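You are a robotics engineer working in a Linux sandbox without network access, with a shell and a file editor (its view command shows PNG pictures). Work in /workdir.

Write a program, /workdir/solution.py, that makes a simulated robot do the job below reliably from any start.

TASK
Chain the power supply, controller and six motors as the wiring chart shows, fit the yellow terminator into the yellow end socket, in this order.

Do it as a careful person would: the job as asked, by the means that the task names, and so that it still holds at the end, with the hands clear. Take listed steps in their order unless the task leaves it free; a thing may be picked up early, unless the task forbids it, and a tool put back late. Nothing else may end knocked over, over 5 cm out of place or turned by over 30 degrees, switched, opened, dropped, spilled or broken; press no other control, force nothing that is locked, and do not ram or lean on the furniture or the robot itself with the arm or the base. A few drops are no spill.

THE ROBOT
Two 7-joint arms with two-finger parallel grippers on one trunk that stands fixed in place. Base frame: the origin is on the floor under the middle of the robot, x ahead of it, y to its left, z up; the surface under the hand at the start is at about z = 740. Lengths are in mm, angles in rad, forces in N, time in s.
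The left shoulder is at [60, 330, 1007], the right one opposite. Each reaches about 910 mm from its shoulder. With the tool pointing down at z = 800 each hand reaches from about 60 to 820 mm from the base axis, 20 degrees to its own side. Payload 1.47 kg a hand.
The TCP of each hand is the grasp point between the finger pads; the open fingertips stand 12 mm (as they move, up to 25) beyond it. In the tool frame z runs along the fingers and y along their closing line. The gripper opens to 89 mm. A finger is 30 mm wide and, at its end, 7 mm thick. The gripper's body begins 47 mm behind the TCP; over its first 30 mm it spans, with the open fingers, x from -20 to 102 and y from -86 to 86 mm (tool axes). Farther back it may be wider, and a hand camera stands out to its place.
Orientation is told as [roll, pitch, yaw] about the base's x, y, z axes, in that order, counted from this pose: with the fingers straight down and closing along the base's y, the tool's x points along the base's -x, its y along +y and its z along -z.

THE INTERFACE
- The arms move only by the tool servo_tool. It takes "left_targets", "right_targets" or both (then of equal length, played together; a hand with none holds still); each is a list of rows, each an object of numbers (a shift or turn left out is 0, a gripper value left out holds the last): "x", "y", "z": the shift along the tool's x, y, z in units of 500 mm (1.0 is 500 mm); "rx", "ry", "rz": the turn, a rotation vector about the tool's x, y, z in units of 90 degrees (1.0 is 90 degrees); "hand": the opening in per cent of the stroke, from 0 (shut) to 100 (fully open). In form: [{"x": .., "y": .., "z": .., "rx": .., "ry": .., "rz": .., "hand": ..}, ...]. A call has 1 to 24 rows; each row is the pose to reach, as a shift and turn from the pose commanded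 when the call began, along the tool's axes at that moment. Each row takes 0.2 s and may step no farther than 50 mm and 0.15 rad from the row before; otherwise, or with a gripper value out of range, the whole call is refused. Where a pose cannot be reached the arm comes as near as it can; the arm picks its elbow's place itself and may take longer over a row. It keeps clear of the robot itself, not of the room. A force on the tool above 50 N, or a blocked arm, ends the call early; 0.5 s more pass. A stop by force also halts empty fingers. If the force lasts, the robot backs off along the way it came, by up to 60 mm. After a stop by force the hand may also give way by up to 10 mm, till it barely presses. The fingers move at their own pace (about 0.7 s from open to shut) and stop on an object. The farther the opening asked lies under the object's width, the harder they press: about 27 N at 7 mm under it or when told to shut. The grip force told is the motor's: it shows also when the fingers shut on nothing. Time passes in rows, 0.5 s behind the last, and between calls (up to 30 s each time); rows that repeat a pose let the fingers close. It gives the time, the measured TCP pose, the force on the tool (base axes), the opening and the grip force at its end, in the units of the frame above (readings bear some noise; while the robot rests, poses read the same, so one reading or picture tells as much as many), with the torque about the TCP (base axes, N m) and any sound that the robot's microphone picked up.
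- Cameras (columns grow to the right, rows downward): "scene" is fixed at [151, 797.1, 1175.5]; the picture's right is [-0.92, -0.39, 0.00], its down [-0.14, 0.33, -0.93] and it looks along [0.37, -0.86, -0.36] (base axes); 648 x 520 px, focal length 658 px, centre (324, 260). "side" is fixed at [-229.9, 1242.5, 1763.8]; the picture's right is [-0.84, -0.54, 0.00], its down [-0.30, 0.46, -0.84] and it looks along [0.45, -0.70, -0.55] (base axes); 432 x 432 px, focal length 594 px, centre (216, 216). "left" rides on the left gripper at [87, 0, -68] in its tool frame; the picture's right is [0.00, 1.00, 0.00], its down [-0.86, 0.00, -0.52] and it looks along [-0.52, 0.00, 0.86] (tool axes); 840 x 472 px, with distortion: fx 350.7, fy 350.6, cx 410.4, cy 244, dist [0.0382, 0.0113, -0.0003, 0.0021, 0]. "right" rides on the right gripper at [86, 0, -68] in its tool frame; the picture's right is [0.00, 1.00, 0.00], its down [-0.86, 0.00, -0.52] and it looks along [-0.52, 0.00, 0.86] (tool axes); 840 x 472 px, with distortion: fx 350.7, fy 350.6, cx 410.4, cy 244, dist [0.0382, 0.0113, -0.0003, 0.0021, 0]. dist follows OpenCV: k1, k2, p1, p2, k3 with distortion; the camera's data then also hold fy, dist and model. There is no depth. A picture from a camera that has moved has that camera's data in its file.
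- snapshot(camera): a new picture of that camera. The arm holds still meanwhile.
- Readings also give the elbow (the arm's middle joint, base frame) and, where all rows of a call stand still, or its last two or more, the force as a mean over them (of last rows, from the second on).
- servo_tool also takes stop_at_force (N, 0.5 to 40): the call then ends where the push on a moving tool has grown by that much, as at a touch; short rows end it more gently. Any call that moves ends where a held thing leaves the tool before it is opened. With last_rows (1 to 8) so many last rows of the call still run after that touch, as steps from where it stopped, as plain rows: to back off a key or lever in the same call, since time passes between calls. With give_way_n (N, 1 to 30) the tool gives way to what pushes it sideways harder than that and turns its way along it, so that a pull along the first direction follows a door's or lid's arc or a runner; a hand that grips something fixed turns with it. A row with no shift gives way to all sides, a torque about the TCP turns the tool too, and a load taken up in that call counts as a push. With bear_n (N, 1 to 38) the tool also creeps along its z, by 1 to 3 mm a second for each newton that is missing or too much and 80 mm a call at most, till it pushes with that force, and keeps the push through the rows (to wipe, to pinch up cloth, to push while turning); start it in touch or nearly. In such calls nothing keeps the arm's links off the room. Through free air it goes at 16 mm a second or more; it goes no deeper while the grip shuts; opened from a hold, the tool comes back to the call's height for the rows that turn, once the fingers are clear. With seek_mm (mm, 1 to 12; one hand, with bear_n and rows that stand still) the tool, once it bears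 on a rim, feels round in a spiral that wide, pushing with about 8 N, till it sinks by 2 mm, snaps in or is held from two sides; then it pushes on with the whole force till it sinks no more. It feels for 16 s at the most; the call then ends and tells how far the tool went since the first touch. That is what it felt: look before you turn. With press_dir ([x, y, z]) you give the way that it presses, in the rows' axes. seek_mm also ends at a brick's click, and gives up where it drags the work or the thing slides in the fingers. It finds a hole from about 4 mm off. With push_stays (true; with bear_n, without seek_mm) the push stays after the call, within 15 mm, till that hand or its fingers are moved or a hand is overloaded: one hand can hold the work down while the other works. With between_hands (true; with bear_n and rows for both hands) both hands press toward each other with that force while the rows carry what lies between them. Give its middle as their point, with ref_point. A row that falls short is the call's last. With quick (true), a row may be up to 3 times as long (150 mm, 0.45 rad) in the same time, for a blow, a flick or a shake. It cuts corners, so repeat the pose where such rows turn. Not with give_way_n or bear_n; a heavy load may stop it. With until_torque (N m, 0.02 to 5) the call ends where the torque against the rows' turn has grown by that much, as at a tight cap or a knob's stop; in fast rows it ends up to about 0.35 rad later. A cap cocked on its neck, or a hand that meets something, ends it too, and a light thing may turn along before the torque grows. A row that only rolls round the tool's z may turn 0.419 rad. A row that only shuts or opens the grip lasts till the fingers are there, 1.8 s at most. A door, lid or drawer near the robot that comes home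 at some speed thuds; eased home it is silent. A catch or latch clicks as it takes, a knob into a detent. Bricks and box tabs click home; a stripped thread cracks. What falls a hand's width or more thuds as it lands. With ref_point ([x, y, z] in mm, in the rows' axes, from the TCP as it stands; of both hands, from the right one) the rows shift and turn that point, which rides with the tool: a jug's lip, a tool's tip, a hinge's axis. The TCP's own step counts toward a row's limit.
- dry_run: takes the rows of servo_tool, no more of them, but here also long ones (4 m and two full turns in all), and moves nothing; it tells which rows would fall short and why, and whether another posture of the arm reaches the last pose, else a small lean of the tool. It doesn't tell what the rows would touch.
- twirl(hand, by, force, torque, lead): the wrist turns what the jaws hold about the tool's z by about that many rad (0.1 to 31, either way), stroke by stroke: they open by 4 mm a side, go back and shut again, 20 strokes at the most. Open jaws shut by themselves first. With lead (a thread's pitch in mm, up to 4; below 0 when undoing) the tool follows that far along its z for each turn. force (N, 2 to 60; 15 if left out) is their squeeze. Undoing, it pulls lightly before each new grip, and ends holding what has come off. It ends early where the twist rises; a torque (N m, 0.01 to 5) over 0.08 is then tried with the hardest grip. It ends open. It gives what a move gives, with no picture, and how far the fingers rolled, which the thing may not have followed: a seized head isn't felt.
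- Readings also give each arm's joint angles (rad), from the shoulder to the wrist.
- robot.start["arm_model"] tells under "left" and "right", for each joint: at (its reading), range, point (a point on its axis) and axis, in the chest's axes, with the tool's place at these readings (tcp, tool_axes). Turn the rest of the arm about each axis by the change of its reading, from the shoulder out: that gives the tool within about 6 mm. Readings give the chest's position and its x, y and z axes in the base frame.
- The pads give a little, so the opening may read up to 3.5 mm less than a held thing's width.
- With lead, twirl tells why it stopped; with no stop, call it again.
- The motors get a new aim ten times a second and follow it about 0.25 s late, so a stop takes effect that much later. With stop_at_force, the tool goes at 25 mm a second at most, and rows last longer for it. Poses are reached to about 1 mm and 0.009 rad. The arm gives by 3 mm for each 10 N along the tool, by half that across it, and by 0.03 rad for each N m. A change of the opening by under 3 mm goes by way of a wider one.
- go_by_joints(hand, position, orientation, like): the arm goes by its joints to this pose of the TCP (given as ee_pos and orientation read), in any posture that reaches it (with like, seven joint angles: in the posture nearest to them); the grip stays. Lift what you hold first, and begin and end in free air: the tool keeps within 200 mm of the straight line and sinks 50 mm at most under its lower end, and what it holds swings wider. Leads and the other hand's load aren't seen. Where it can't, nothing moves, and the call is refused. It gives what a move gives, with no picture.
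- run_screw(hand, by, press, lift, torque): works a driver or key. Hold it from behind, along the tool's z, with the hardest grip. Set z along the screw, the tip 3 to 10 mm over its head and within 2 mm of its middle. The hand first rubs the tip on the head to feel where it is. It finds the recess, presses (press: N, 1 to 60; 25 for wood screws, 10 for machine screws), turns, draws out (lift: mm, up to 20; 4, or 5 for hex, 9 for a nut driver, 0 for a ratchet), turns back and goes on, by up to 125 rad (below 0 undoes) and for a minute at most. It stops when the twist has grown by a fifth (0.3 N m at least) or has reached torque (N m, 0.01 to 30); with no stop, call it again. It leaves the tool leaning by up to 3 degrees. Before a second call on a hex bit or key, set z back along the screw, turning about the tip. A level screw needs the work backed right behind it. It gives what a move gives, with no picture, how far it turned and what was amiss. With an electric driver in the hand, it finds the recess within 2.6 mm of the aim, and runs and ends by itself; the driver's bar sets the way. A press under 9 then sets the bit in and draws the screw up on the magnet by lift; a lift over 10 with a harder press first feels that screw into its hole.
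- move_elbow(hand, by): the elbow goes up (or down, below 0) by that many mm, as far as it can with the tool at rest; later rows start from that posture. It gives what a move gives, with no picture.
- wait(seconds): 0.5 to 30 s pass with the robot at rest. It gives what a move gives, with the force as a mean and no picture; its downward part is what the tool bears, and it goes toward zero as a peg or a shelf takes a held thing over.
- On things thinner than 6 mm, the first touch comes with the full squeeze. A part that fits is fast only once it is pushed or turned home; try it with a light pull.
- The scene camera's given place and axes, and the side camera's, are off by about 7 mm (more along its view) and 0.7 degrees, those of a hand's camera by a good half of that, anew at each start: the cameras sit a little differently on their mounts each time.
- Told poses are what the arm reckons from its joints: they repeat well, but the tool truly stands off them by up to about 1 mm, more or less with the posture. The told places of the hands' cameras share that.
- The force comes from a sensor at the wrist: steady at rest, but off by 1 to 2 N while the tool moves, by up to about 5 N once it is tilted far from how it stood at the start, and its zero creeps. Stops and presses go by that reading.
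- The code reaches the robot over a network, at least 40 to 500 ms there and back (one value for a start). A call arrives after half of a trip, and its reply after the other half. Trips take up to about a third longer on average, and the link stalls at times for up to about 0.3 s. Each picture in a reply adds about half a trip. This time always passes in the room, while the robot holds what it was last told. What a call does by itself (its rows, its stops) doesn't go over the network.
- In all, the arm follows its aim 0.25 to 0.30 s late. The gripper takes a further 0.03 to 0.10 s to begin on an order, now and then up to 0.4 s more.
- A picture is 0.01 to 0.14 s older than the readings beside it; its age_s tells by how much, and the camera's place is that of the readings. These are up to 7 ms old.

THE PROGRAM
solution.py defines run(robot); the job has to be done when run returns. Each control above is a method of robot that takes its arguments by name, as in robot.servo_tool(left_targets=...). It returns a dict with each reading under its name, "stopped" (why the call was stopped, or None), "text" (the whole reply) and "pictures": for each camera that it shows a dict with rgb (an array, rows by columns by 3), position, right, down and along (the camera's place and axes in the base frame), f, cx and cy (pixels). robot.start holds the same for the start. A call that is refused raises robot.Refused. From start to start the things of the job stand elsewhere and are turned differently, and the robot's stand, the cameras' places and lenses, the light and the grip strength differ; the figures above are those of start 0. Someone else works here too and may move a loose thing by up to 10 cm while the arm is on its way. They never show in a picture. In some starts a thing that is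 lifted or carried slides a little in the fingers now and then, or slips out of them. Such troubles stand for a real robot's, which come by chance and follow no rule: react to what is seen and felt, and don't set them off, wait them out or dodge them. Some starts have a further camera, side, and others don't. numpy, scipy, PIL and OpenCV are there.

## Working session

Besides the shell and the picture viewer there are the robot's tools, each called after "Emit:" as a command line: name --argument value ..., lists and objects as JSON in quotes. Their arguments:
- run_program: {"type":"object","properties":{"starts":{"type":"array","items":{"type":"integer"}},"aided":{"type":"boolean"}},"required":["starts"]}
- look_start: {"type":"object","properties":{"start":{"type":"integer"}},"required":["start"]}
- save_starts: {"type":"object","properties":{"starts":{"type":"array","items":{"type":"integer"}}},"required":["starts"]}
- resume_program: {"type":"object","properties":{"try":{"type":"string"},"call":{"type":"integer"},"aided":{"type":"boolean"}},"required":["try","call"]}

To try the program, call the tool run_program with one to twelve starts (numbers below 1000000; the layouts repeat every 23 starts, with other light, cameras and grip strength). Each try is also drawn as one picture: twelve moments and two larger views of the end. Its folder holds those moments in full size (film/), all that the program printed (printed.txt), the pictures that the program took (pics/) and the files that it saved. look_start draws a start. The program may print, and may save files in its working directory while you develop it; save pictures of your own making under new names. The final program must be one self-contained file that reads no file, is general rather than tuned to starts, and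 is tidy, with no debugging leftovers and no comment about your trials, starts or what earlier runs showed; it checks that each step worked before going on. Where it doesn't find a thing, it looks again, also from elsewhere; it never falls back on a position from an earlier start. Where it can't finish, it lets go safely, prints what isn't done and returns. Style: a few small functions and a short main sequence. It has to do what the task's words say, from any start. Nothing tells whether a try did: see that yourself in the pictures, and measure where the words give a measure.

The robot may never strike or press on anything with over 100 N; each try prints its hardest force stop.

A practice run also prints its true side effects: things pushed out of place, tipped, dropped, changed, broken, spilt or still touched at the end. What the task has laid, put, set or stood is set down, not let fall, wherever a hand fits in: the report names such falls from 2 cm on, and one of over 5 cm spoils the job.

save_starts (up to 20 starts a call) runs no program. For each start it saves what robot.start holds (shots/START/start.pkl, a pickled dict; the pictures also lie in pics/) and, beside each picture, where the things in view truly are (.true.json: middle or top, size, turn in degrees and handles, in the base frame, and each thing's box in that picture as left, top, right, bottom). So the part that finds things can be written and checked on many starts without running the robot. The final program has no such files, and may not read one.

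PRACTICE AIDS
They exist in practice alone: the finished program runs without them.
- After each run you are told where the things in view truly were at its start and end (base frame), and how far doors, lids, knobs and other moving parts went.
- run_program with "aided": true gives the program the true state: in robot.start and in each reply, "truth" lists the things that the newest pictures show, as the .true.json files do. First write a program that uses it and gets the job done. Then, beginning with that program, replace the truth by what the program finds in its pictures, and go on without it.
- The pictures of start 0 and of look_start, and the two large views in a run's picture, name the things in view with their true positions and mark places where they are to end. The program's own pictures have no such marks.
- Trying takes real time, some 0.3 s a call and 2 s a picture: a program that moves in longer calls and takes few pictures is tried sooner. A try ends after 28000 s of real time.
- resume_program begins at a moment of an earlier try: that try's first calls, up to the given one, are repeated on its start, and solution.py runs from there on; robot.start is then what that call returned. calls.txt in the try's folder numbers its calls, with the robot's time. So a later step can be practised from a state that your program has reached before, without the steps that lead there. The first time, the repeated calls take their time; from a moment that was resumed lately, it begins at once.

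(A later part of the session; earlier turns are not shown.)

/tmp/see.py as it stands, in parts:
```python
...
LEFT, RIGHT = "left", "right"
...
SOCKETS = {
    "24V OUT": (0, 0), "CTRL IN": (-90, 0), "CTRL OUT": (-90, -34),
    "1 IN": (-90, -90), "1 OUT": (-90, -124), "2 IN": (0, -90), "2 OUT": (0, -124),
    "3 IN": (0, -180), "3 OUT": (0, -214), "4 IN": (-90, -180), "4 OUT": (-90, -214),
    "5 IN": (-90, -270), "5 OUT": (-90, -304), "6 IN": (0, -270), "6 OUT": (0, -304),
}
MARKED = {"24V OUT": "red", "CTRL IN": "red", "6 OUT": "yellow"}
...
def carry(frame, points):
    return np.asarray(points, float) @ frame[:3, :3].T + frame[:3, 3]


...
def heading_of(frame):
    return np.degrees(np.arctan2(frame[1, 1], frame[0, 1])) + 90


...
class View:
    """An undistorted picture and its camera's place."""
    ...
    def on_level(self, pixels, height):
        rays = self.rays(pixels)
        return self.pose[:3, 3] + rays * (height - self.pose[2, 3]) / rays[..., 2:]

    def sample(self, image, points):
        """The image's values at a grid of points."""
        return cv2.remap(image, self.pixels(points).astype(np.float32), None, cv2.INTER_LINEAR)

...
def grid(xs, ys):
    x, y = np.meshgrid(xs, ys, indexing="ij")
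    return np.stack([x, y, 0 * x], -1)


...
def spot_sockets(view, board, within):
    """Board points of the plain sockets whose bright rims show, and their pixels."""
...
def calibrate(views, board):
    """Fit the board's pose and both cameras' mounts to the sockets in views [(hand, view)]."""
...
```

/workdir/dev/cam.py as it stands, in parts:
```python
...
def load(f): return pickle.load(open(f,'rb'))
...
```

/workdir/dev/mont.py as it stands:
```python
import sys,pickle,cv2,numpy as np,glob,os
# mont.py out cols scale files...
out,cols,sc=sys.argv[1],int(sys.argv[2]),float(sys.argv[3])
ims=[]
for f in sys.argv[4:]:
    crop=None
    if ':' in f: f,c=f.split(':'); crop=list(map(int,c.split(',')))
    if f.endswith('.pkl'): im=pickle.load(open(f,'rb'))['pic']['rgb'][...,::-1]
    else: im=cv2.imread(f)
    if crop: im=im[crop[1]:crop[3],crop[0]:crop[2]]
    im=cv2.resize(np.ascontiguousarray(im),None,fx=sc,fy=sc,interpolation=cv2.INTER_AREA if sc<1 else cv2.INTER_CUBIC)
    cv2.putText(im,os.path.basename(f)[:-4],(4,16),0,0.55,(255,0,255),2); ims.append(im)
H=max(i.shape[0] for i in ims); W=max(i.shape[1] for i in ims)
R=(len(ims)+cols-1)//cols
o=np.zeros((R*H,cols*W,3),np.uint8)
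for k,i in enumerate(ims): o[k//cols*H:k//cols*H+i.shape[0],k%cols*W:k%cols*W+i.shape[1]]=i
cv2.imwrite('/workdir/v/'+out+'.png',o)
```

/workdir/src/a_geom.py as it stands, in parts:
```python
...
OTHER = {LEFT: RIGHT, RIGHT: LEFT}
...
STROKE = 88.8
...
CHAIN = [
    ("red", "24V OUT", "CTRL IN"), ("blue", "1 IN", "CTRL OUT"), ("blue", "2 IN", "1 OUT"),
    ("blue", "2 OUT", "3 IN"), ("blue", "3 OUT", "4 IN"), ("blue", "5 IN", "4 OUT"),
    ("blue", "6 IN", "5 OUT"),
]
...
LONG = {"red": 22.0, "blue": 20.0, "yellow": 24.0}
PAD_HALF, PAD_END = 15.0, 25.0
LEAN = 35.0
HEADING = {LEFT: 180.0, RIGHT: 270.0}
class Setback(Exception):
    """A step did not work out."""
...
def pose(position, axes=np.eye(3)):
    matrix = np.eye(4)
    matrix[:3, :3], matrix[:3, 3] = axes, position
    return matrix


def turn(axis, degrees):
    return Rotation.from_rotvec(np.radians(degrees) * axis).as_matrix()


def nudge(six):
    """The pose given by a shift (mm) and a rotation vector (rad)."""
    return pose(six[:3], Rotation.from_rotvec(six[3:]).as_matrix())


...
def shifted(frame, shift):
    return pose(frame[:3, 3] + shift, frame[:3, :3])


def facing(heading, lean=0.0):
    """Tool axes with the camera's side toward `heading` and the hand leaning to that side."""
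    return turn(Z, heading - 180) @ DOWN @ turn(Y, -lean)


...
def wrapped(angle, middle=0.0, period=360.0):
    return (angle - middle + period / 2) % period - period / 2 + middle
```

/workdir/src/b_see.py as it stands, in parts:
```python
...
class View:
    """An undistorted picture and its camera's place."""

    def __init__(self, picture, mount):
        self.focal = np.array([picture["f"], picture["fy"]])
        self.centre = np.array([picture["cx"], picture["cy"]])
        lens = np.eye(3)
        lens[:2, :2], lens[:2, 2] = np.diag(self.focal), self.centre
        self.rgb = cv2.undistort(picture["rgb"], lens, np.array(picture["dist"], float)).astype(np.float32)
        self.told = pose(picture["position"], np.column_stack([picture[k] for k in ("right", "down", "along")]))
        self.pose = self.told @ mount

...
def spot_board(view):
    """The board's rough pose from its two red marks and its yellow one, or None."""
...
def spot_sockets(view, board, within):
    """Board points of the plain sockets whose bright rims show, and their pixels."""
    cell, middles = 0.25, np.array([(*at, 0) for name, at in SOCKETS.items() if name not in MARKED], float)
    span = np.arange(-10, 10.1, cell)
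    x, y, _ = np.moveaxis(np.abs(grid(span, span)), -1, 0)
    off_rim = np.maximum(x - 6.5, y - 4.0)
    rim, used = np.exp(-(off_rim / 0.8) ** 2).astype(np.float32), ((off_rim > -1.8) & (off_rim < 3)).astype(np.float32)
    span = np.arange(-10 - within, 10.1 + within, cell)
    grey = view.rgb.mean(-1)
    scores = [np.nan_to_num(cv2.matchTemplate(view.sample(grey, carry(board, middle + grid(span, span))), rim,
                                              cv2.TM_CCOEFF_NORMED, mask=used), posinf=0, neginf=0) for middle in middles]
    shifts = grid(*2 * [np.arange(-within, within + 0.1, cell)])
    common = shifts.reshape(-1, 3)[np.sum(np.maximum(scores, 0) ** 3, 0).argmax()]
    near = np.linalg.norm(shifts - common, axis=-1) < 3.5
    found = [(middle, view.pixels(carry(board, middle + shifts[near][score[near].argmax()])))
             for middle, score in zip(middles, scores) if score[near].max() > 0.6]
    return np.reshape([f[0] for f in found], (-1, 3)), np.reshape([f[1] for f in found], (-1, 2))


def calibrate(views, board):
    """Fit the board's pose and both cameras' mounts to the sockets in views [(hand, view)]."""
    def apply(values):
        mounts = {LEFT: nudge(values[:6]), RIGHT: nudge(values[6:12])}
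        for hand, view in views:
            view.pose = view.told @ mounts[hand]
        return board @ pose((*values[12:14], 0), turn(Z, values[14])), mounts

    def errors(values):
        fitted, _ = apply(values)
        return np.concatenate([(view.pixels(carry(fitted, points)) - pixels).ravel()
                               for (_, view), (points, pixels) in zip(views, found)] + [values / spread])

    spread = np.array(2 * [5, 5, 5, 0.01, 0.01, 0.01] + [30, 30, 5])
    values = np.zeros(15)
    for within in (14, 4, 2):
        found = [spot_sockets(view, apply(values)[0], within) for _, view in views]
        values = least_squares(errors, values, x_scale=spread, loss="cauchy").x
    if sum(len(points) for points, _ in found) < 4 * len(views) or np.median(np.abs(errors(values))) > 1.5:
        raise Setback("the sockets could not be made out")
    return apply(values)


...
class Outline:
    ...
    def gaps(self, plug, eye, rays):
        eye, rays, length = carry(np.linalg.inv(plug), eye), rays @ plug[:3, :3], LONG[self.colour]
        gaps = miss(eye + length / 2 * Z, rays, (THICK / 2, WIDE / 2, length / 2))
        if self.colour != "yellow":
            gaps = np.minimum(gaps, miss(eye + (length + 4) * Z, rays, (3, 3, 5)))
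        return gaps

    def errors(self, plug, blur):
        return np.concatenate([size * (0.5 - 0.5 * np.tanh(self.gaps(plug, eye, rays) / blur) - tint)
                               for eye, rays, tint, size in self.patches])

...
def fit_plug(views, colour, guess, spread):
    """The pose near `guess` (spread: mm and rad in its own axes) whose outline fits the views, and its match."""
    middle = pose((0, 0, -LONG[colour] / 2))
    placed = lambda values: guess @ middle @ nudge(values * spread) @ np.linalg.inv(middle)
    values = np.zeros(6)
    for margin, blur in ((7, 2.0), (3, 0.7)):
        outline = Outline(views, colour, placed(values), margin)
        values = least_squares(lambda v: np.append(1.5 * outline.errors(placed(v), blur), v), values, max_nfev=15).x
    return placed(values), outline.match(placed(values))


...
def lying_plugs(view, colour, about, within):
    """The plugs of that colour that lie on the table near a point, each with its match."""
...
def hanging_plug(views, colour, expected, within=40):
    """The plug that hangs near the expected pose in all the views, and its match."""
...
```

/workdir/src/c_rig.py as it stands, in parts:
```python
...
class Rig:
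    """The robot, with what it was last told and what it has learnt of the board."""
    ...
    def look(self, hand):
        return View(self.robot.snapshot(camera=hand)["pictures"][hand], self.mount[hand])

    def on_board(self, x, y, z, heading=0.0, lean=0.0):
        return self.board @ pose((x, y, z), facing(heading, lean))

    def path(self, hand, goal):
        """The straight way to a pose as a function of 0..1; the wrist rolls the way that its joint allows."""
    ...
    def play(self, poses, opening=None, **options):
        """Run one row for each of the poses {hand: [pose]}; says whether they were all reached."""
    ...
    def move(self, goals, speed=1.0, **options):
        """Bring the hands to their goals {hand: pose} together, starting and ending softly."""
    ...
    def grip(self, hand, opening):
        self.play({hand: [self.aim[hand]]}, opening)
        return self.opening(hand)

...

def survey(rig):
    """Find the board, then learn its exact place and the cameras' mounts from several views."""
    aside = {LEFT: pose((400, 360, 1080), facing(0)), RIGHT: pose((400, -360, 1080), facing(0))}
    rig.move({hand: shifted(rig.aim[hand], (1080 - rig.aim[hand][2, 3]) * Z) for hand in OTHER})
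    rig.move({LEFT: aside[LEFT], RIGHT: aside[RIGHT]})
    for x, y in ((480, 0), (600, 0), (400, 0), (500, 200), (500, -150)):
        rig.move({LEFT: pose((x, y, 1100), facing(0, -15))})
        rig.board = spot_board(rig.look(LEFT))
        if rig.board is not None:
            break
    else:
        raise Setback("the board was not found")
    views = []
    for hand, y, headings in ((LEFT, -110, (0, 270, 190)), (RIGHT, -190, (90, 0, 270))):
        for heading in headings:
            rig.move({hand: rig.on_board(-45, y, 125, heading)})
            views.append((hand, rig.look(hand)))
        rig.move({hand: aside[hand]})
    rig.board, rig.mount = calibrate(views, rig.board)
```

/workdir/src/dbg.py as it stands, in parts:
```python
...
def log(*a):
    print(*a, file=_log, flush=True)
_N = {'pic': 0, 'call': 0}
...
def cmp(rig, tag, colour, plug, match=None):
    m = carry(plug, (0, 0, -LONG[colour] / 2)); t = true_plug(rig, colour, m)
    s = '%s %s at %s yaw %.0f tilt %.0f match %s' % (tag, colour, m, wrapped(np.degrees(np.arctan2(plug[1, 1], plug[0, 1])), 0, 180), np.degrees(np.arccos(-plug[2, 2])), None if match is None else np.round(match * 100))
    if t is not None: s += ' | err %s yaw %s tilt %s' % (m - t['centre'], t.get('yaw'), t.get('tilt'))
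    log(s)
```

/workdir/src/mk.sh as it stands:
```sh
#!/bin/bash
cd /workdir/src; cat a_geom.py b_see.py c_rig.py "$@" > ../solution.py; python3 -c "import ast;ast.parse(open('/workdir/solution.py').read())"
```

View /workdir/v/a.png

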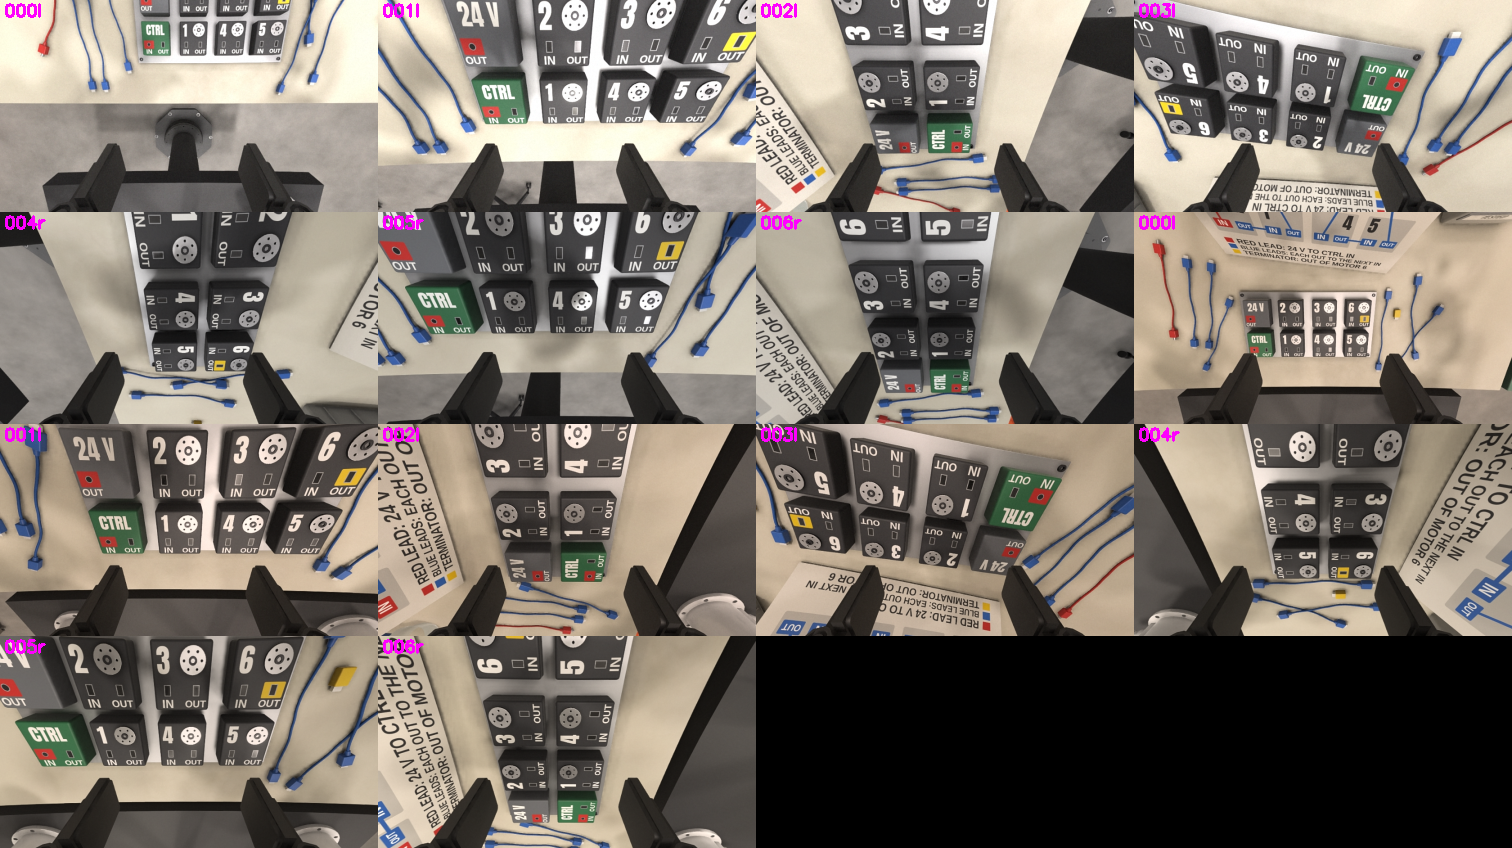

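```bash
cd /workdir/src; cat > /tmp/t1.py <<'E'
import sys; sys.path.insert(0,'/tmp')
from see import *
import pickle,glob
np.set_printoptions(precision=1, suppress=True, linewidth=170)
for d in sys.argv[1:]:
    fs=sorted(glob.glob(f'/workdir/runs/{d}/0*.pkl'))[:7]
    P=[pickle.load(open(f,'rb')) for f in fs]
    board=P[1]['board']; print(d,board[:3,3],heading_of(board)-180)
    views=[({'l':LEFT,'r':RIGHT}[f[-5]],View(p['pic'],np.eye(4))) for f,p in zip(fs,P)][1:]
    for h,v in views:
        pts,px=spot_sockets(v,board,14)
        print(h,len(pts),(carry(np.linalg.inv(board),v.on_level(px,785))-pts)[:,:2].T.round(1).tolist() if len(pts) else '')
    try:
        b,m=calibrate(views,board); print(b[:3,3],heading_of(b)-180)
        for h,v in views:
            pts,px=spot_sockets(v,b,2); e=(carry(np.linalg.inv(b),v.on_level(px,785))-pts)[:,:2]
            print(h,len(pts),e.mean(0),e.std(0))
    except Setback as e: print(e)
E
python3 /tmp/t1.py 009_start17 009_start12 009_start0
```

```text
009_start17 [672.7  89.  785. ] -0.5094723533010779
left 0 
left 0 
left 0 
right 0 
right 0 
right 0 
the sockets could not be made out
009_start12 [436.1 175.4 785. ] 0.12660739751260053
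left 0 
left 0 
left 0 
right 1 [[-4.0], [7.7]]
right 3 [[1.5, 1.5, 1.5], [8.5, 9.0, 9.2]]
right 3 [[5.2, 5.0, 5.0], [3.5, 4.0, 4.0]]
the sockets could not be made out
009_start0 [492.3  78.4 785. ] -0.27176870409095955
left 4 [[2.0, 1.8, 1.5, -0.3], [7.8, 8.5, 9.0, 8.8]]
left 3 [[-2.5, -2.5, -2.2], [-3.2, -1.7, -1.2]]
left 1 [[-8.2], [0.2]]
right 7 [[-2.3, -2.0, -3.5, -3.3, -3.0, -2.8, -2.0], [7.2, 6.7, 6.7, 6.2, 5.7, 5.7, 6.2]]
right 10 [[-3.0, -2.7, -2.2, -2.0, -1.7, -1.5, -1.7, -1.7, -1.7, -1.0], [3.2, 2.5, 2.2, 3.2, 2.7, 2.2, 1.8, 1.0, 0.3, 1.0]]
right 9 [[-8.0, -7.8, -7.8, -6.8, -6.8, -6.2, -6.2, -7.8, -7.5], [2.0, 1.7, 1.0, 2.0, 1.7, 1.0, 0.8, 0.5, 0.5]]
[487.9  82.4 785. ] -0.3811518810245502
left 10 [0.  0.2] [0.1 0.2]
left 7 [-0.  -0.1] [0.1 0.1]
left 11 [0.  0.2] [0.  0.1]
right 5 [-0.2 -0.4] [0.1 0.1]
right 7 [ 0.1 -0.1] [0.1 0.1]
right 6 [ 0.1 -0.3] [0.1 0.2]
```

```bash
cd /workdir/src; cat > /tmp/t2.py <<'E'
import sys; sys.path.insert(0,'/tmp')
from see import *
import pickle,glob
np.set_printoptions(precision=0, suppress=True, linewidth=200)
rows=[];acc=[]
for d in ('009_start0','009_start15','009_start19'):
    fs=sorted(glob.glob(f'/workdir/runs/{d}/0*.pkl'))
    P=[pickle.load(open(f,'rb')) for f in fs[:9]]
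    board=P[7]['board']; M={'l':P[7]['mount'],'r':P[8]['mount']}
    for f,p in list(zip(fs,P))[1:7:2]:
        v=View(p['pic'],M[f[-5]]); span=np.arange(-12,12.1,0.25)
        t=[v.sample(v.rgb,carry(board,(*at,0)+grid(span,span))) for at in SOCKETS.values()]
        rows.append(np.hstack(t)); acc+=[x.mean(-1) for x,n in zip(t,SOCKETS) if n not in MARKED and x.min()>5]
cv2.imwrite('/workdir/v/a.png',np.vstack(rows)[...,::-1])
m=np.median(acc,0); print(m[48,::2]); print(m[::2,48])
E
python3 /tmp/t2.py
```

```text
[ 68.  67.  68.  68.  68.  68.  68.  67.  67.  67.  67.  66.  66.  66.  67.  75. 101. 120. 112.  79.  56.  49.  49.  49.  49.  49.  49.  50.  56.  76. 105. 123. 107.  80.  67.  65.  64.  64.  65.
  65.  64.  65.  65.  65.  64.  64.  64.  64.  64.]
[140. 112. 103.  89.  76.  69.  67.  66.  66.  69.  80. 104. 116. 100.  74.  57.  50.  49.  49.  49.  50.  49.  49.  49.  49.  49.  49.  49.  49.  48.  48.  48.  50.  58.  75. 103. 118. 102.  80.
  69.  65.  64.  64.  63.  64.  63.  63.  63.  63.][ WARN:0@0.328] global loadsave.cpp:1063 imwrite_ Unsupported depth image for selected encoder is fallbacked to CV_8U.
```

View /workdir/v/a.png

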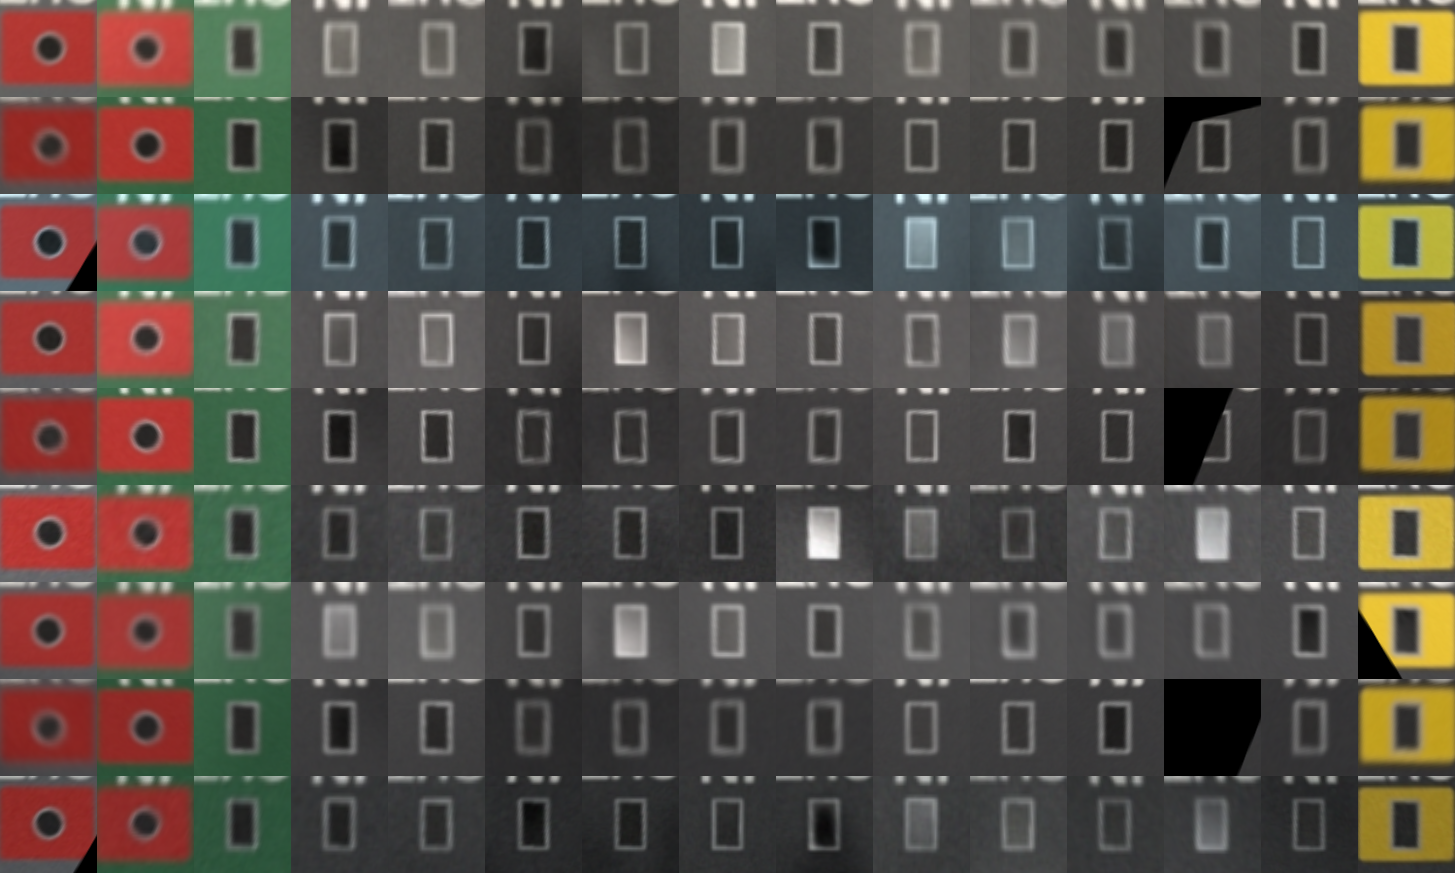

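```bash
cd /workdir/src; python3 - <<'E'
import pickle,glob,numpy as np
np.set_printoptions(precision=2, suppress=True, linewidth=200)
for d in ('009_start0','009_start15'):
    for f in sorted(glob.glob(f'/workdir/runs/{d}/0*.pkl'),key=lambda f:f[-5]):
        a=pickle.load(open(f,'rb'))['pic']['rgb'].reshape(-1,3).astype(float); s=a.sum(1)
        dk=a[s<np.percentile(s,12)].mean(0); br=np.median(a[s>np.percentile(s,70)],0)
        print(d[4:],f[-8:-4],dk.round(),dk/dk[1],br,br/br[1])
E
```

```text
start0 001l [28. 27. 25.] [1.05 1.   0.92] [207. 197. 175.] [1.05 1.   0.89]
start0 007l [26. 25. 23.] [1.06 1.   0.91] [181. 172. 151.] [1.05 1.   0.88]
start0 011l [29. 29. 25.] [1.03 1.   0.89] [189. 180. 164.] [1.05 1.   0.91]
start0 002l [26. 25. 22.] [1.04 1.   0.91] [204. 194. 172.] [1.05 1.   0.89]
start0 000l [38. 37. 34.] [1.05 1.   0.92] [211. 201. 177.] [1.05 1.   0.88]
start0 009l [28. 27. 24.] [1.05 1.   0.91] [177. 168. 147.] [1.05 1.   0.88]
start0 003l [31. 30. 27.] [1.04 1.   0.91] [176. 167. 147.] [1.05 1.   0.88]
start0 006r [22. 27. 29.] [0.8  1.   1.05] [172. 194. 189.] [0.89 1.   0.97]
start0 005r [23. 29. 30.] [0.81 1.   1.05] [181. 204. 198.] [0.89 1.   0.97]
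start0 010r [18. 23. 23.] [0.81 1.   1.04] [156. 176. 178.] [0.89 1.   1.01]
start0 012r [26. 32. 33.] [0.81 1.   1.04] [179. 201. 196.] [0.89 1.   0.98]
start0 008r [29. 36. 37.] [0.79 1.   1.02] [187. 209. 202.] [0.89 1.   0.97]
start0 004r [24. 29. 31.] [0.82 1.   1.06] [182. 205. 201.] [0.89 1.   0.98]
start15 001l [29. 28. 26.] [1.04 1.   0.95] [206. 195. 177.] [1.06 1.   0.91]
start15 007l [29. 28. 27.] [1.06 1.   0.96] [189. 179. 162.] [1.06 1.   0.91]
start15 011l [35. 34. 31.] [1.02 1.   0.93] [215. 205. 191.] [1.05 1.   0.93]
start15 002l [33. 32. 30.] [1.04 1.   0.93] [210. 199. 181.] [1.06 1.   0.91]
start15 000l [38. 36. 35.] [1.05 1.   0.97] [194. 184. 168.] [1.05 1.   0.91]
start15 009l [37. 35. 34.] [1.04 1.   0.96] [194. 183. 165.] [1.06 1.   0.9 ]
start15 003l [33. 32. 30.] [1.04 1.   0.96] [186. 177. 162.] [1.05 1.   0.92]
start15 006r [29. 28. 27.] [1.01 1.   0.96] [191. 185. 172.] [1.03 1.   0.93]
start15 005r [27. 27. 26.] [1.01 1.   0.96] [203. 197. 181.] [1.03 1.   0.92]
start15 010r [26. 25. 24.] [1.03 1.   0.95] [193. 188. 183.] [1.03 1.   0.97]
start15 012r [32. 32. 31.] [1.01 1.   0.96] [197. 191. 180.] [1.03 1.   0.94]
start15 008r [33. 34. 32.] [0.98 1.   0.95] [214. 207. 189.] [1.03 1.   0.91]
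start15 004r [30. 30. 28.] [1.03 1.   0.96] [215. 208. 193.] [1.03 1.   0.93]
```

```bash
cd /workdir/src; python3 - <<'E'
import re
s=open('b_see.py').read()
s=s.replace('''        self.rgb = cv2.undistort(picture["rgb"], lens, np.array(picture["dist"], float)).astype(np.float32)
''','''        brightness = picture["rgb"].sum(-1)
        grey = picture["rgb"][brightness <= np.percentile(brightness, 12)].mean(0) + 6
        self.rgb = np.float32(cv2.undistort(picture["rgb"], lens, np.array(picture["dist"], float)) * grey[1] / grey)
''')
s=s.replace('"""An undistorted picture and its camera\'s place."""','"""A picture, undistorted and white-balanced on its darkest parts, and its camera\'s place."""')
s=s.replace("np.maximum(x - 6.5, y - 4.0)","np.maximum(x - 6.0, y - 3.5)").replace("((off_rim > -1.8) & (off_rim < 3))","((off_rim > -1.3) & (off_rim < 2.5))")
s=s.replace("for within in (14, 4, 2):","for within in (20, 5, 2):")
s=s.replace('''    def errors(self, plug, blur):
        return np.concatenate([size * (0.5 - 0.5 * np.tanh(self.gaps(plug, eye, rays) / blur) - tint)''','''    def errors(self, plug, blur, swell=0.0):
        return np.concatenate([size * (0.5 - 0.5 * np.tanh((self.gaps(plug, eye, rays) - swell) / blur) - tint)''')
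s=s.replace("nudge(values * spread)","nudge(values[:6] * spread)").replace("    values = np.zeros(6)\n    for margin","    values = np.zeros(7)\n    for margin")
s=s.replace("values = least_squares(lambda v: np.append(1.5 * outline.errors(placed(v), blur), v), values, max_nfev=15).x","values = least_squares(lambda v: np.append(outline.errors(placed(v), blur, v[6] / 2), v), values, max_nfev=15).x")
open('b_see.py','w').write(s)
s=open('c_rig.py').read()
s=s[:s.index('def survey')]
open('c_rig.py','w').write(s)
E
cat a_geom.py b_see.py > /tmp/see.py; python3 /tmp/t1.py 009_start17 009_start12 009_start0 | cut -c1-60 | grep -v '\[\['
cat > d_job.py <<'E'
# ---------------------------------------------------------------- the steps

def aside(hand):
    return pose((400, 360 if hand == LEFT else -360, 1080), facing(0))


def survey(rig):
    """Find the board, then learn its exact place and the cameras' mounts from several views."""
    rig.move({hand: shifted(rig.aim[hand], (1080 - rig.aim[hand][2, 3]) * Z) for hand in OTHER})
    rig.move({hand: aside(hand) for hand in OTHER})
    for x, y in ((500, 0), (600, 0), (400, 0), (500, 200), (500, -150)):
        rig.move({LEFT: pose((x, y, 1100), facing(0, -15))})
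        rig.board = spot_board(rig.look(LEFT))
        if rig.board is not None:
            break
    else:
        raise Setback("the board was not found")
    views = []
    for hand, stops in ((LEFT, ((-60, -40, 0), (-90, -200, 270), (-90, -150, 200))),
                        (RIGHT, ((-45, -200, 90), (-45, -260, 0), (-45, -110, 270)))):
        for x, y, heading in stops:
            rig.move({hand: rig.on_board(x, y, 125, heading)})
            views.append((hand, rig.look(hand)))
        rig.move({hand: aside(hand)})
    rig.board, rig.mount = calibrate(views, rig.board)


def nominal_hold(hand):
    """A plug's pose in the tool: the right hand takes it across its width, the left across its thickness."""
    tilt = turn(Y, LEAN)
    return pose((PAD_HALF, 0, PAD_END) + tilt @ (-10, 0, 3), tilt @ turn(Z, 90 if hand == LEFT else 0))


def upright(rig, hand, x, y, z):
    """A plug pointing down at that board point, turned as the sockets are and as that hand holds it."""
    return rig.on_board(x, y, z, HEADING[hand], LEAN) @ pose((0, 0, 0), nominal_hold(hand)[:3, :3])


def site(rig):
    """The board point over the free table in front of the board where plugs change hands."""
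    return np.array([-180, -152 - carry(rig.board, (-180, -152, 0))[1] / 2, -20])


def top_grasp(hand, plug, colour):
    """The upright tool round a lying plug, with the fingertips high enough to pass over cables."""
    middle = carry(plug, (0, 0, -LONG[colour] / 2))
    outward = np.degrees(np.arctan2(middle[1] - (330 if hand == LEFT else -330), middle[0] - 60))
    return pose(middle + (PAD_END - 0.5) * Z, facing(wrapped(heading_of(plug), outward, 180)))


def choose_plug(rig, colour):
    """Look over both sides of the board for the handiest plug of that colour."""
    for hand, y in ((LEFT, 170), (RIGHT, -474)):
        rig.move({hand: rig.on_board(-90, y, 280, 0, -15)}, opening=STROKE)
        plugs = [plug for plug, match in lying_plugs(rig.look(hand), colour, carry(rig.board, (-60, y, 0)), 150) if match.min() > 0.7]
        if plugs:
            return hand, min(plugs, key=lambda plug: plug[0, 3])
    raise Setback("no plug")


def pick_up(rig, hand, colour, plug):
    """Take a lying plug from above; gives its pose in the tool."""
    rig.move({hand: shifted(top_grasp(hand, plug, colour), 60 * Z)}, opening=50)
    found = [p for p, match in lying_plugs(rig.look(hand), colour, plug[:3, 3], 40) if match.min() > 0.7]
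    plug = min(found, key=lambda p: np.linalg.norm(p[:3, 3] - plug[:3, 3]))
    cmp(rig, 'pick', colour, plug)
    grasp = top_grasp(hand, plug, colour)
    rig.move({hand: shifted(grasp, 20 * Z)}, opening=28)
    rig.move({hand: grasp}, stop_at_force=8)
    width = rig.grip(hand, 0)
    return np.linalg.inv(grasp) @ plug


def take(rig, hand, colour):
    """Take the plug that hangs from the other hand; gives its pose in the tool."""
    expected, hold = upright(rig, hand, *site(rig)), nominal_hold(hand)
    back = rig.board[:3, :3] @ turn(Z, HEADING[hand]) @ X
    ready = expected @ np.linalg.inv(hold)
    rig.move({hand: shifted(ready, 110 * back + 130 * Z)}, opening=60)
    rig.move({hand: shifted(ready, 50 * back + 10 * Z)})
    for k in range(3):
        plug, match = hanging_plug([rig.look(hand), rig.look(OTHER[hand])], colour, expected)
        cmp(rig, 'hang', colour, plug, match); log('   off', plug[:3,3]-expected[:3,3], 'holder', rig.aim[OTHER[hand]][:3,3]-plug[:3,3])
    rig.move({hand: plug @ np.linalg.inv(hold)}, opening=34)
    v = rig.look(hand); cmp(rig, 'around', colour, *fit_plug([v], colour, plug, np.array([2,2,2,.03,.03,.1]))); rig.look(OTHER[hand])
    width = rig.grip(hand, 0)
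    return check_hold(rig, hand, colour, hold)


def check_hold(rig, hand, colour, hold):
    spread = np.array([0.3, 1.5, 3, 0.05, 0.01, 0.01] if hand == LEFT else [1.5, 0.3, 3, 0.01, 0.05, 0.01])
    plug, match = fit_plug([rig.look(hand)], colour, rig.at(hand) @ hold, spread)
    cmp(rig, 'prior', colour, rig.at(hand) @ hold); cmp(rig, 'held', colour, plug, match)
    return np.linalg.inv(rig.at(hand)) @ plug


def link(rig, colour, far, near):
    first, plug = choose_plug(rig, colour)
    second, side = OTHER[first], 1 if first == LEFT else -1
    rig.move({second: aside(second)})
    held = pick_up(rig, first, colour, plug)
    rig.move({first: shifted(rig.aim[first], 215 * Z)})
    x, y, z = site(rig)
    heading = 90 * side * np.sign(held[0, 2])
    here = carry(np.linalg.inv(rig.board), rig.aim[first][:3, 3])
    rig.move({first: rig.on_board(x, here[1], z + 215, heading)})
    rig.move({first: rig.on_board(x, y + 45 * side, z + 215, heading)}, speed=0.5)
    holds = {second: take(rig, second, colour)}
    outward = 30 * np.sign(held[0, 2])
    rig.move({first: rig.on_board(x, y + 130 * side, z + 140, heading, outward)})
    rig.move({first: rig.on_board(x, y + 140 * side, z + 15, heading, outward)})
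    rig.look(second); rig.look(first)
    rig.grip(first, 40)
    rig.move({first: rig.on_board(x, y + 220 * side, z + 160, heading, outward)})
    back = turn(Z, HEADING[second]) @ X
    rig.move({second: rig.on_board(*(site(rig) + 45 * back + 150 * Z), HEADING[second])})
    rig.move({second: rig.on_board(*(site(rig) + 45 * back + 200 * Z), HEADING[second])}, speed=0.2)
    holds[first] = take(rig, first, colour)
    at = lambda hand, *point: upright(rig, hand, *point) @ np.linalg.inv(holds[hand])
    waiting = lambda *point: rig.on_board(*point, 180, 10)
    (fx, fy), (nx, ny) = SOCKETS[far], SOCKETS[near]
    dx, dy = (-140, -20) if fx == 0 else (-85, 85)
    if second == LEFT:
        rig.move({RIGHT: at(RIGHT, x + 60, y - 30, 70)})
    else:
        rig.move({RIGHT: at(RIGHT, x + 110, y - 45, 150), LEFT: at(LEFT, x, y, 50)})
    rig.move({RIGHT: at(RIGHT, x + 100, y - 20, 140), LEFT: waiting(x + 100 + dx, y - 20 + dy, 160)})
    rig.move({RIGHT: at(RIGHT, fx, fy - 60, 140), LEFT: waiting(fx + dx, fy - 60 + dy, 160)})
    rig.move({RIGHT: at(RIGHT, fx, fy - 15, 35), LEFT: waiting(fx + dx, fy - 15 + dy, 60)})
    plug_in(rig, RIGHT, colour, far, holds[RIGHT])
    rig.move({RIGHT: aside(RIGHT)})
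    rig.move({LEFT: at(LEFT, nx - 30, ny, 35)})
    plug_in(rig, LEFT, colour, near, holds[LEFT])
    rig.move({LEFT: rig.on_board(nx - 60, ny, 220, 180)})


def plug_in(rig, hand, colour, socket, hold):
    hold = check_hold(rig, hand, colour, hold)
    seat = upright(rig, hand, *SOCKETS[socket], 0) @ np.linalg.inv(hold)
    rig.move({hand: shifted(seat, 13 * Z)})
    rig.sounds.clear()
    rig.play({hand: 4 * [rig.aim[hand]]}, bear_n=18, seek_mm=5, press_dir=(-seat[2, :3]).tolist())
    log('SEEK', socket, rig.at(hand)[:3, 3] - seat[:3, 3], rig.sounds)
    print(socket, (rig.at(hand)[:3, 3] - seat[:3, 3]).round(1), rig.sounds)
    rig.grip(hand, 19 if hand == LEFT else 26)
    rig.move({hand: rig.aim[hand] @ pose(-90 * Z)}, speed=0.5)
    rig.robot.snapshot(camera='scene'); _N['call'] += 1


E
cat > e8.py <<'E'
def run(robot):
    rig = Rig(robot)
    survey(rig)
    log('board', rig.board[:3,3], heading_of(rig.board)-180)
    for h in OTHER: log(h, rig.mount[h][:3,3], Rotation.from_matrix(rig.mount[h][:3,:3]).as_rotvec(degrees=True))
    for l in CHAIN[:2]:
        link(rig, *l)
E
./mk.sh d_job.py dbg.py e8.py
```

```text
009_start17 [672.7  89.  785. ] -0.5094723533010779
left 0 
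left 0 
[687.   81.5 785. ] -0.3640038942825754
left 12 [0.  0.3] [0.2 0.2]
left 7 [0.1 0.5] [0.2 0.2]
left 12 [-0.1  0.4] [0.1 0.3]
right 11 [-0.1 -0.2] [0.1 0.1]
right 12 [-0.  -0.1] [0.1 0.2]
right 11 [ 0.1 -0.3] [0.1 0.1]
009_start12 [436.1 175.4 785. ] 0.12660739751260053
[435.9 181.7 785. ] 0.20149140553002098
left 12 [0.1 0.5] [0.2 0.3]
left 7 [-0.1  0.3] [0.1 0.1]
left 12 [-0.   0.2] [0.1 0.2]
right 9 [-0.1 -0.2] [0.1 0.2]
right 12 [-0.1 -0.2] [0.1 0.1]
right 11 [ 0.2 -0.5] [0.  0.1]
009_start0 [492.3  78.4 785. ] -0.27176870409095955
[487.7  82.3 785. ] -0.33739508422036124
left 12 [0.  0.3] [0.1 0.2]
left 7 [-0. -0.] [0.1 0.1]
left 12 [0.  0.2] [0.1 0.2]
right 9 [ 0.  -0.2] [0. 0.]
right 12 [ 0. -0.] [0.1 0.1]
right 11 [ 0.  -0.2] [0.  0.1]
```

Emit:
run_program --starts '[0]' --aided true

```text
start 0: the program ran to its end; ended at 251 s after 149 calls; force stops 0; side effects: none; picture: runs/010_start0/film.png
truly, at the start (base frame, mm): red lead middle [529.0, 323.0, 743.0]; red plug middle [417.0, 313.0, 746.0], turned -85.0 degrees; red plug middle [641.0, 333.0, 746.0], turned -85.0 degrees; blue lead middle [383.0, 193.0, 743.0]; blue plug middle [286.0, 248.0, 746.0], turned -120.0 degrees; blue plug middle [478.0, 134.0, 746.0], turned -124.0 degrees; blue lead middle [526.0, 259.0, 743.0]; blue plug middle [419.0, 225.0, 746.0], turned -73.0 degrees; blue plug middle [632.0, 291.0, 746.0], turned -73.0 degrees; blue lead middle [477.0, 160.0, 743.0]; blue plug middle [369.0, 179.0, 746.0], turned -110.0 degrees; blue plug middle [588.0, 164.0, 746.0], turned -82.0 degrees; blue lead middle [520.0, -308.0, 743.0]; blue plug middle [411.0, -285.0, 746.0], turned -100.0 degrees; blue plug middle [630.0, -329.0, 746.0], turned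 -97.0 degrees; blue lead middle [531.0, -311.0, 744.0]
truly, at the end (base frame, mm): red lead middle [443.0, 98.0, 838.0]; red plug middle [395.0, 82.0, 793.0], turned -179.0 degrees; red plug middle [487.0, 82.0, 793.0], turned -179.0 degrees; blue lead middle [400.0, 25.0, 855.0]; blue plug middle [397.0, 48.0, 793.0], turned -179.0 degrees; blue plug middle [397.0, -7.0, 794.0], turned 179.0 degrees; blue lead middle [526.0, 259.0, 743.0]; blue plug middle [419.0, 225.0, 746.0], turned -73.0 degrees; blue plug middle [632.0, 291.0, 746.0], turned -73.0 degrees; blue lead middle [477.0, 162.0, 743.0]; blue plug middle [368.0, 180.0, 746.0], turned -104.0 degrees; blue plug middle [588.0, 164.0, 746.0], turned -82.0 degrees; blue lead middle [520.0, -308.0, 743.0]; blue plug middle [411.0, -285.0, 746.0], turned -100.0 degrees; blue plug middle [630.0, -329.0, 746.0], turned -97.0 degrees; blue lead middle [531.0, -311.0, 744.0]
24V OUT [-2.5  2.3 -1. ] ['heard: snap']
CTRL IN [-1.4 -0.3 -0.7] ['heard: snap']
1 IN [-1.   1.9 -0.8] ['heard: snap']
CTRL OUT [-1.1 -0.1 -0.9] ['heard: snap']
```

```bash
cd /workdir/runs/010_start0; grep -v -E "^  #|pic" log.txt | cut -c1-170; cd /workdir/dev; python3 mont.py a 4 0.45 $(ls ../runs/010_start0/0*.pkl | sed -n '9,11p;16,22p;27,32p')
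```

```text
board [487.3  82.4 785. ] -0.16183617473393497
left [ 3.5  5.5 -3.8] [ 0.  -0.6 -0.2]
right [-1.8  1.6  4. ] [-0.2 -0.1  0.1]
hang red at [306.6 -47.9 769.4] yaw 65 tilt 3 match [60. 90.] | err [-0.4  2.1  2.4] yaw 176.0 tilt 2
   off [ -0.2 -12.7  -6.6] holder [  0.3  57.7 221.6]
hang red at [306.  -47.8 768.9] yaw 12 tilt 3 match [62. 93.] | err [-1.   2.2  1.9] yaw 176.0 tilt 2
   off [ -1.  -12.8  -7.1] holder [  1.1  57.8 222.1]
hang red at [305.9 -47.9 768.9] yaw 11 tilt 3 match [62. 93.] | err [-1.1  2.1  1.9] yaw 176.0 tilt 2
   off [ -1.  -12.9  -7.1] holder [  1.2  57.9 222.1]
around red at [305.  -47.3 768.8] yaw 8 tilt 2 match [96. 97.] | err [-2.   2.7  1.8] yaw 176.0 tilt 2
prior red at [306.  -47.1 769.3] yaw 11 tilt 3 match None | err [-1.   2.9  2.3] yaw 177.0 tilt 2
held red at [305.1 -47.3 768.8] yaw 11 tilt 1 match [90. 96.] | err [-1.9  2.7  1.8] yaw 177.0 tilt 2
hang red at [310.3 -21.3 801.2] yaw -2 tilt 15 match [70. 98.] | err [0.3 0.7 2.2] yaw -177.0 tilt 16
   off [ 2.9 10.4 25.6] holder [ -3.  -55.4 174.4]
hang red at [310.2 -21.3 801.2] yaw -2 tilt 15 match [70. 98.] | err [0.2 0.7 2.2] yaw -177.0 tilt 16
   off [ 2.9 10.4 25.6] holder [ -3.  -55.4 174.4]
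hang red at [310.2 -21.3 801.1] yaw -2 tilt 15 match [70. 98.] | err [0.2 0.7 2.1] yaw -177.0 tilt 16
   off [ 2.8 10.4 25.5] holder [ -3.  -55.4 174.5]
around red at [311.2 -21.  800.5] yaw 1 tilt 16 match [92. 98.] | err [1.2 1.  1.5] yaw -177.0 tilt 16
prior red at [309.9 -21.8 800.9] yaw -2 tilt 15 match None | err [-0.1  0.2  1.9] yaw 178.0 tilt 15
held red at [311.2 -21.5 800.1] yaw -3 tilt 16 match [93. 99.] | err [1.2 0.5 1.1] yaw 178.0 tilt 15
prior red at [487.8  67.7 831.1] yaw -0 tilt 0 match None | err [-1.2  2.7  2.1] yaw 167.0 tilt 1
held red at [487.3  67.7 830.8] yaw -1 tilt 2 match [97. 95.] | err [-1.7  2.7  1.8] yaw 167.0 tilt 1
SEEK 24V OUT [-2.5  2.3 -1. ] ['heard: snap']
prior red at [366.6  82.3 830.8] yaw 0 tilt 0 match None | err [0.6 0.3 1.8] yaw -180.0 tilt 6
held red at [366.9  82.5 831.4] yaw 0 tilt 0 match [78. 97.] | err [0.9 0.5 2.4] yaw -180.0 tilt 6
SEEK CTRL IN [-1.4 -0.3 -0.7] ['heard: snap']
hang blue at [304.4 -53.9 769.4] yaw -2 tilt 3 match [93. 93.] | err [-0.6  1.1  1.4] yaw 176.0 tilt 2
   off [ -2.5 -18.8  -5.6] holder [  2.7  63.8 220.6]
hang blue at [304.4 -54.1 769.3] yaw -2 tilt 3 match [93. 93.] | err [-0.6  0.9  1.3] yaw 176.0 tilt 2
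   off [ -2.5 -19.   -5.7] holder [  2.7  64.  220.7]
hang blue at [304.4 -54.  769.3] yaw -2 tilt 3 match [93. 93.] | err [-0.6  1.   1.3] yaw 176.0 tilt 2
   off [ -2.5 -18.9  -5.6] holder [  2.6  63.9 220.6]
around blue at [304.2 -54.7 769.7] yaw -3 tilt 4 match [100.  97.] | err [-0.8  0.3  1.7] yaw 176.0 tilt 2
prior blue at [306.3 -51.7 770. ] yaw -2 tilt 4 match None | err [0.3 3.3 2. ] yaw 177.0 tilt 2
held blue at [305.5 -52.5 769.3] yaw -2 tilt 6 match [99. 96.] | err [-0.5  2.5  1.3] yaw 177.0 tilt 2
hang blue at [313.  -26.3 795.6] yaw -2 tilt 13 match [97. 96.] | err [-0.   0.7  1.6] yaw 178.0 tilt 15
   off [ 6.3  6.1 20.8] holder [ -6.4 -51.1 179.2]
hang blue at [313.  -26.3 795.6] yaw -2 tilt 12 match [97. 96.] | err [0.  0.7 1.6] yaw 178.0 tilt 15
   off [ 6.3  6.1 20.8] holder [ -6.5 -51.1 179.2]
hang blue at [313.  -26.3 795.5] yaw -2 tilt 13 match [97. 96.] | err [-0.   0.7  1.5] yaw 178.0 tilt 15
   off [ 6.3  6.1 20.8] holder [ -6.4 -51.1 179.2]
around blue at [312.5 -25.6 795.3] yaw -0 tilt 14 match [99. 97.] | err [-0.5  1.4  1.3] yaw 178.0 tilt 15
prior blue at [312.8 -26.6 794.7] yaw -2 tilt 12 match None | err [-0.2  0.4  0.7] yaw 177.0 tilt 12
held blue at [313.  -25.9 795.1] yaw -2 tilt 12 match [98. 97.] | err [-0.   1.1  1.1] yaw 177.0 tilt 12
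prior blue at [398.7 -20.5 831. ] yaw -0 tilt 0 match None | err [-1.3  2.5  1. ] yaw 179.0 tilt 3
held blue at [398.7 -20.8 830.7] yaw -0 tilt 1 match [100.  95.] | err [-1.3  2.2  0.7] yaw 179.0 tilt 3
SEEK 1 IN [-1.   1.9 -0.8] ['heard: snap']
prior blue at [366.2  49.1 829.3] yaw 0 tilt 0 match None | err [-0.8  1.1  1.3] yaw -180.0 tilt 1
held blue at [365.7  49.  829.6] yaw 0 tilt 1 match [98. 97.] | err [-1.3  1.   1.6] yaw -180.0 tilt 1
SEEK CTRL OUT [-1.1 -0.1 -0.9] ['heard: snap']
```

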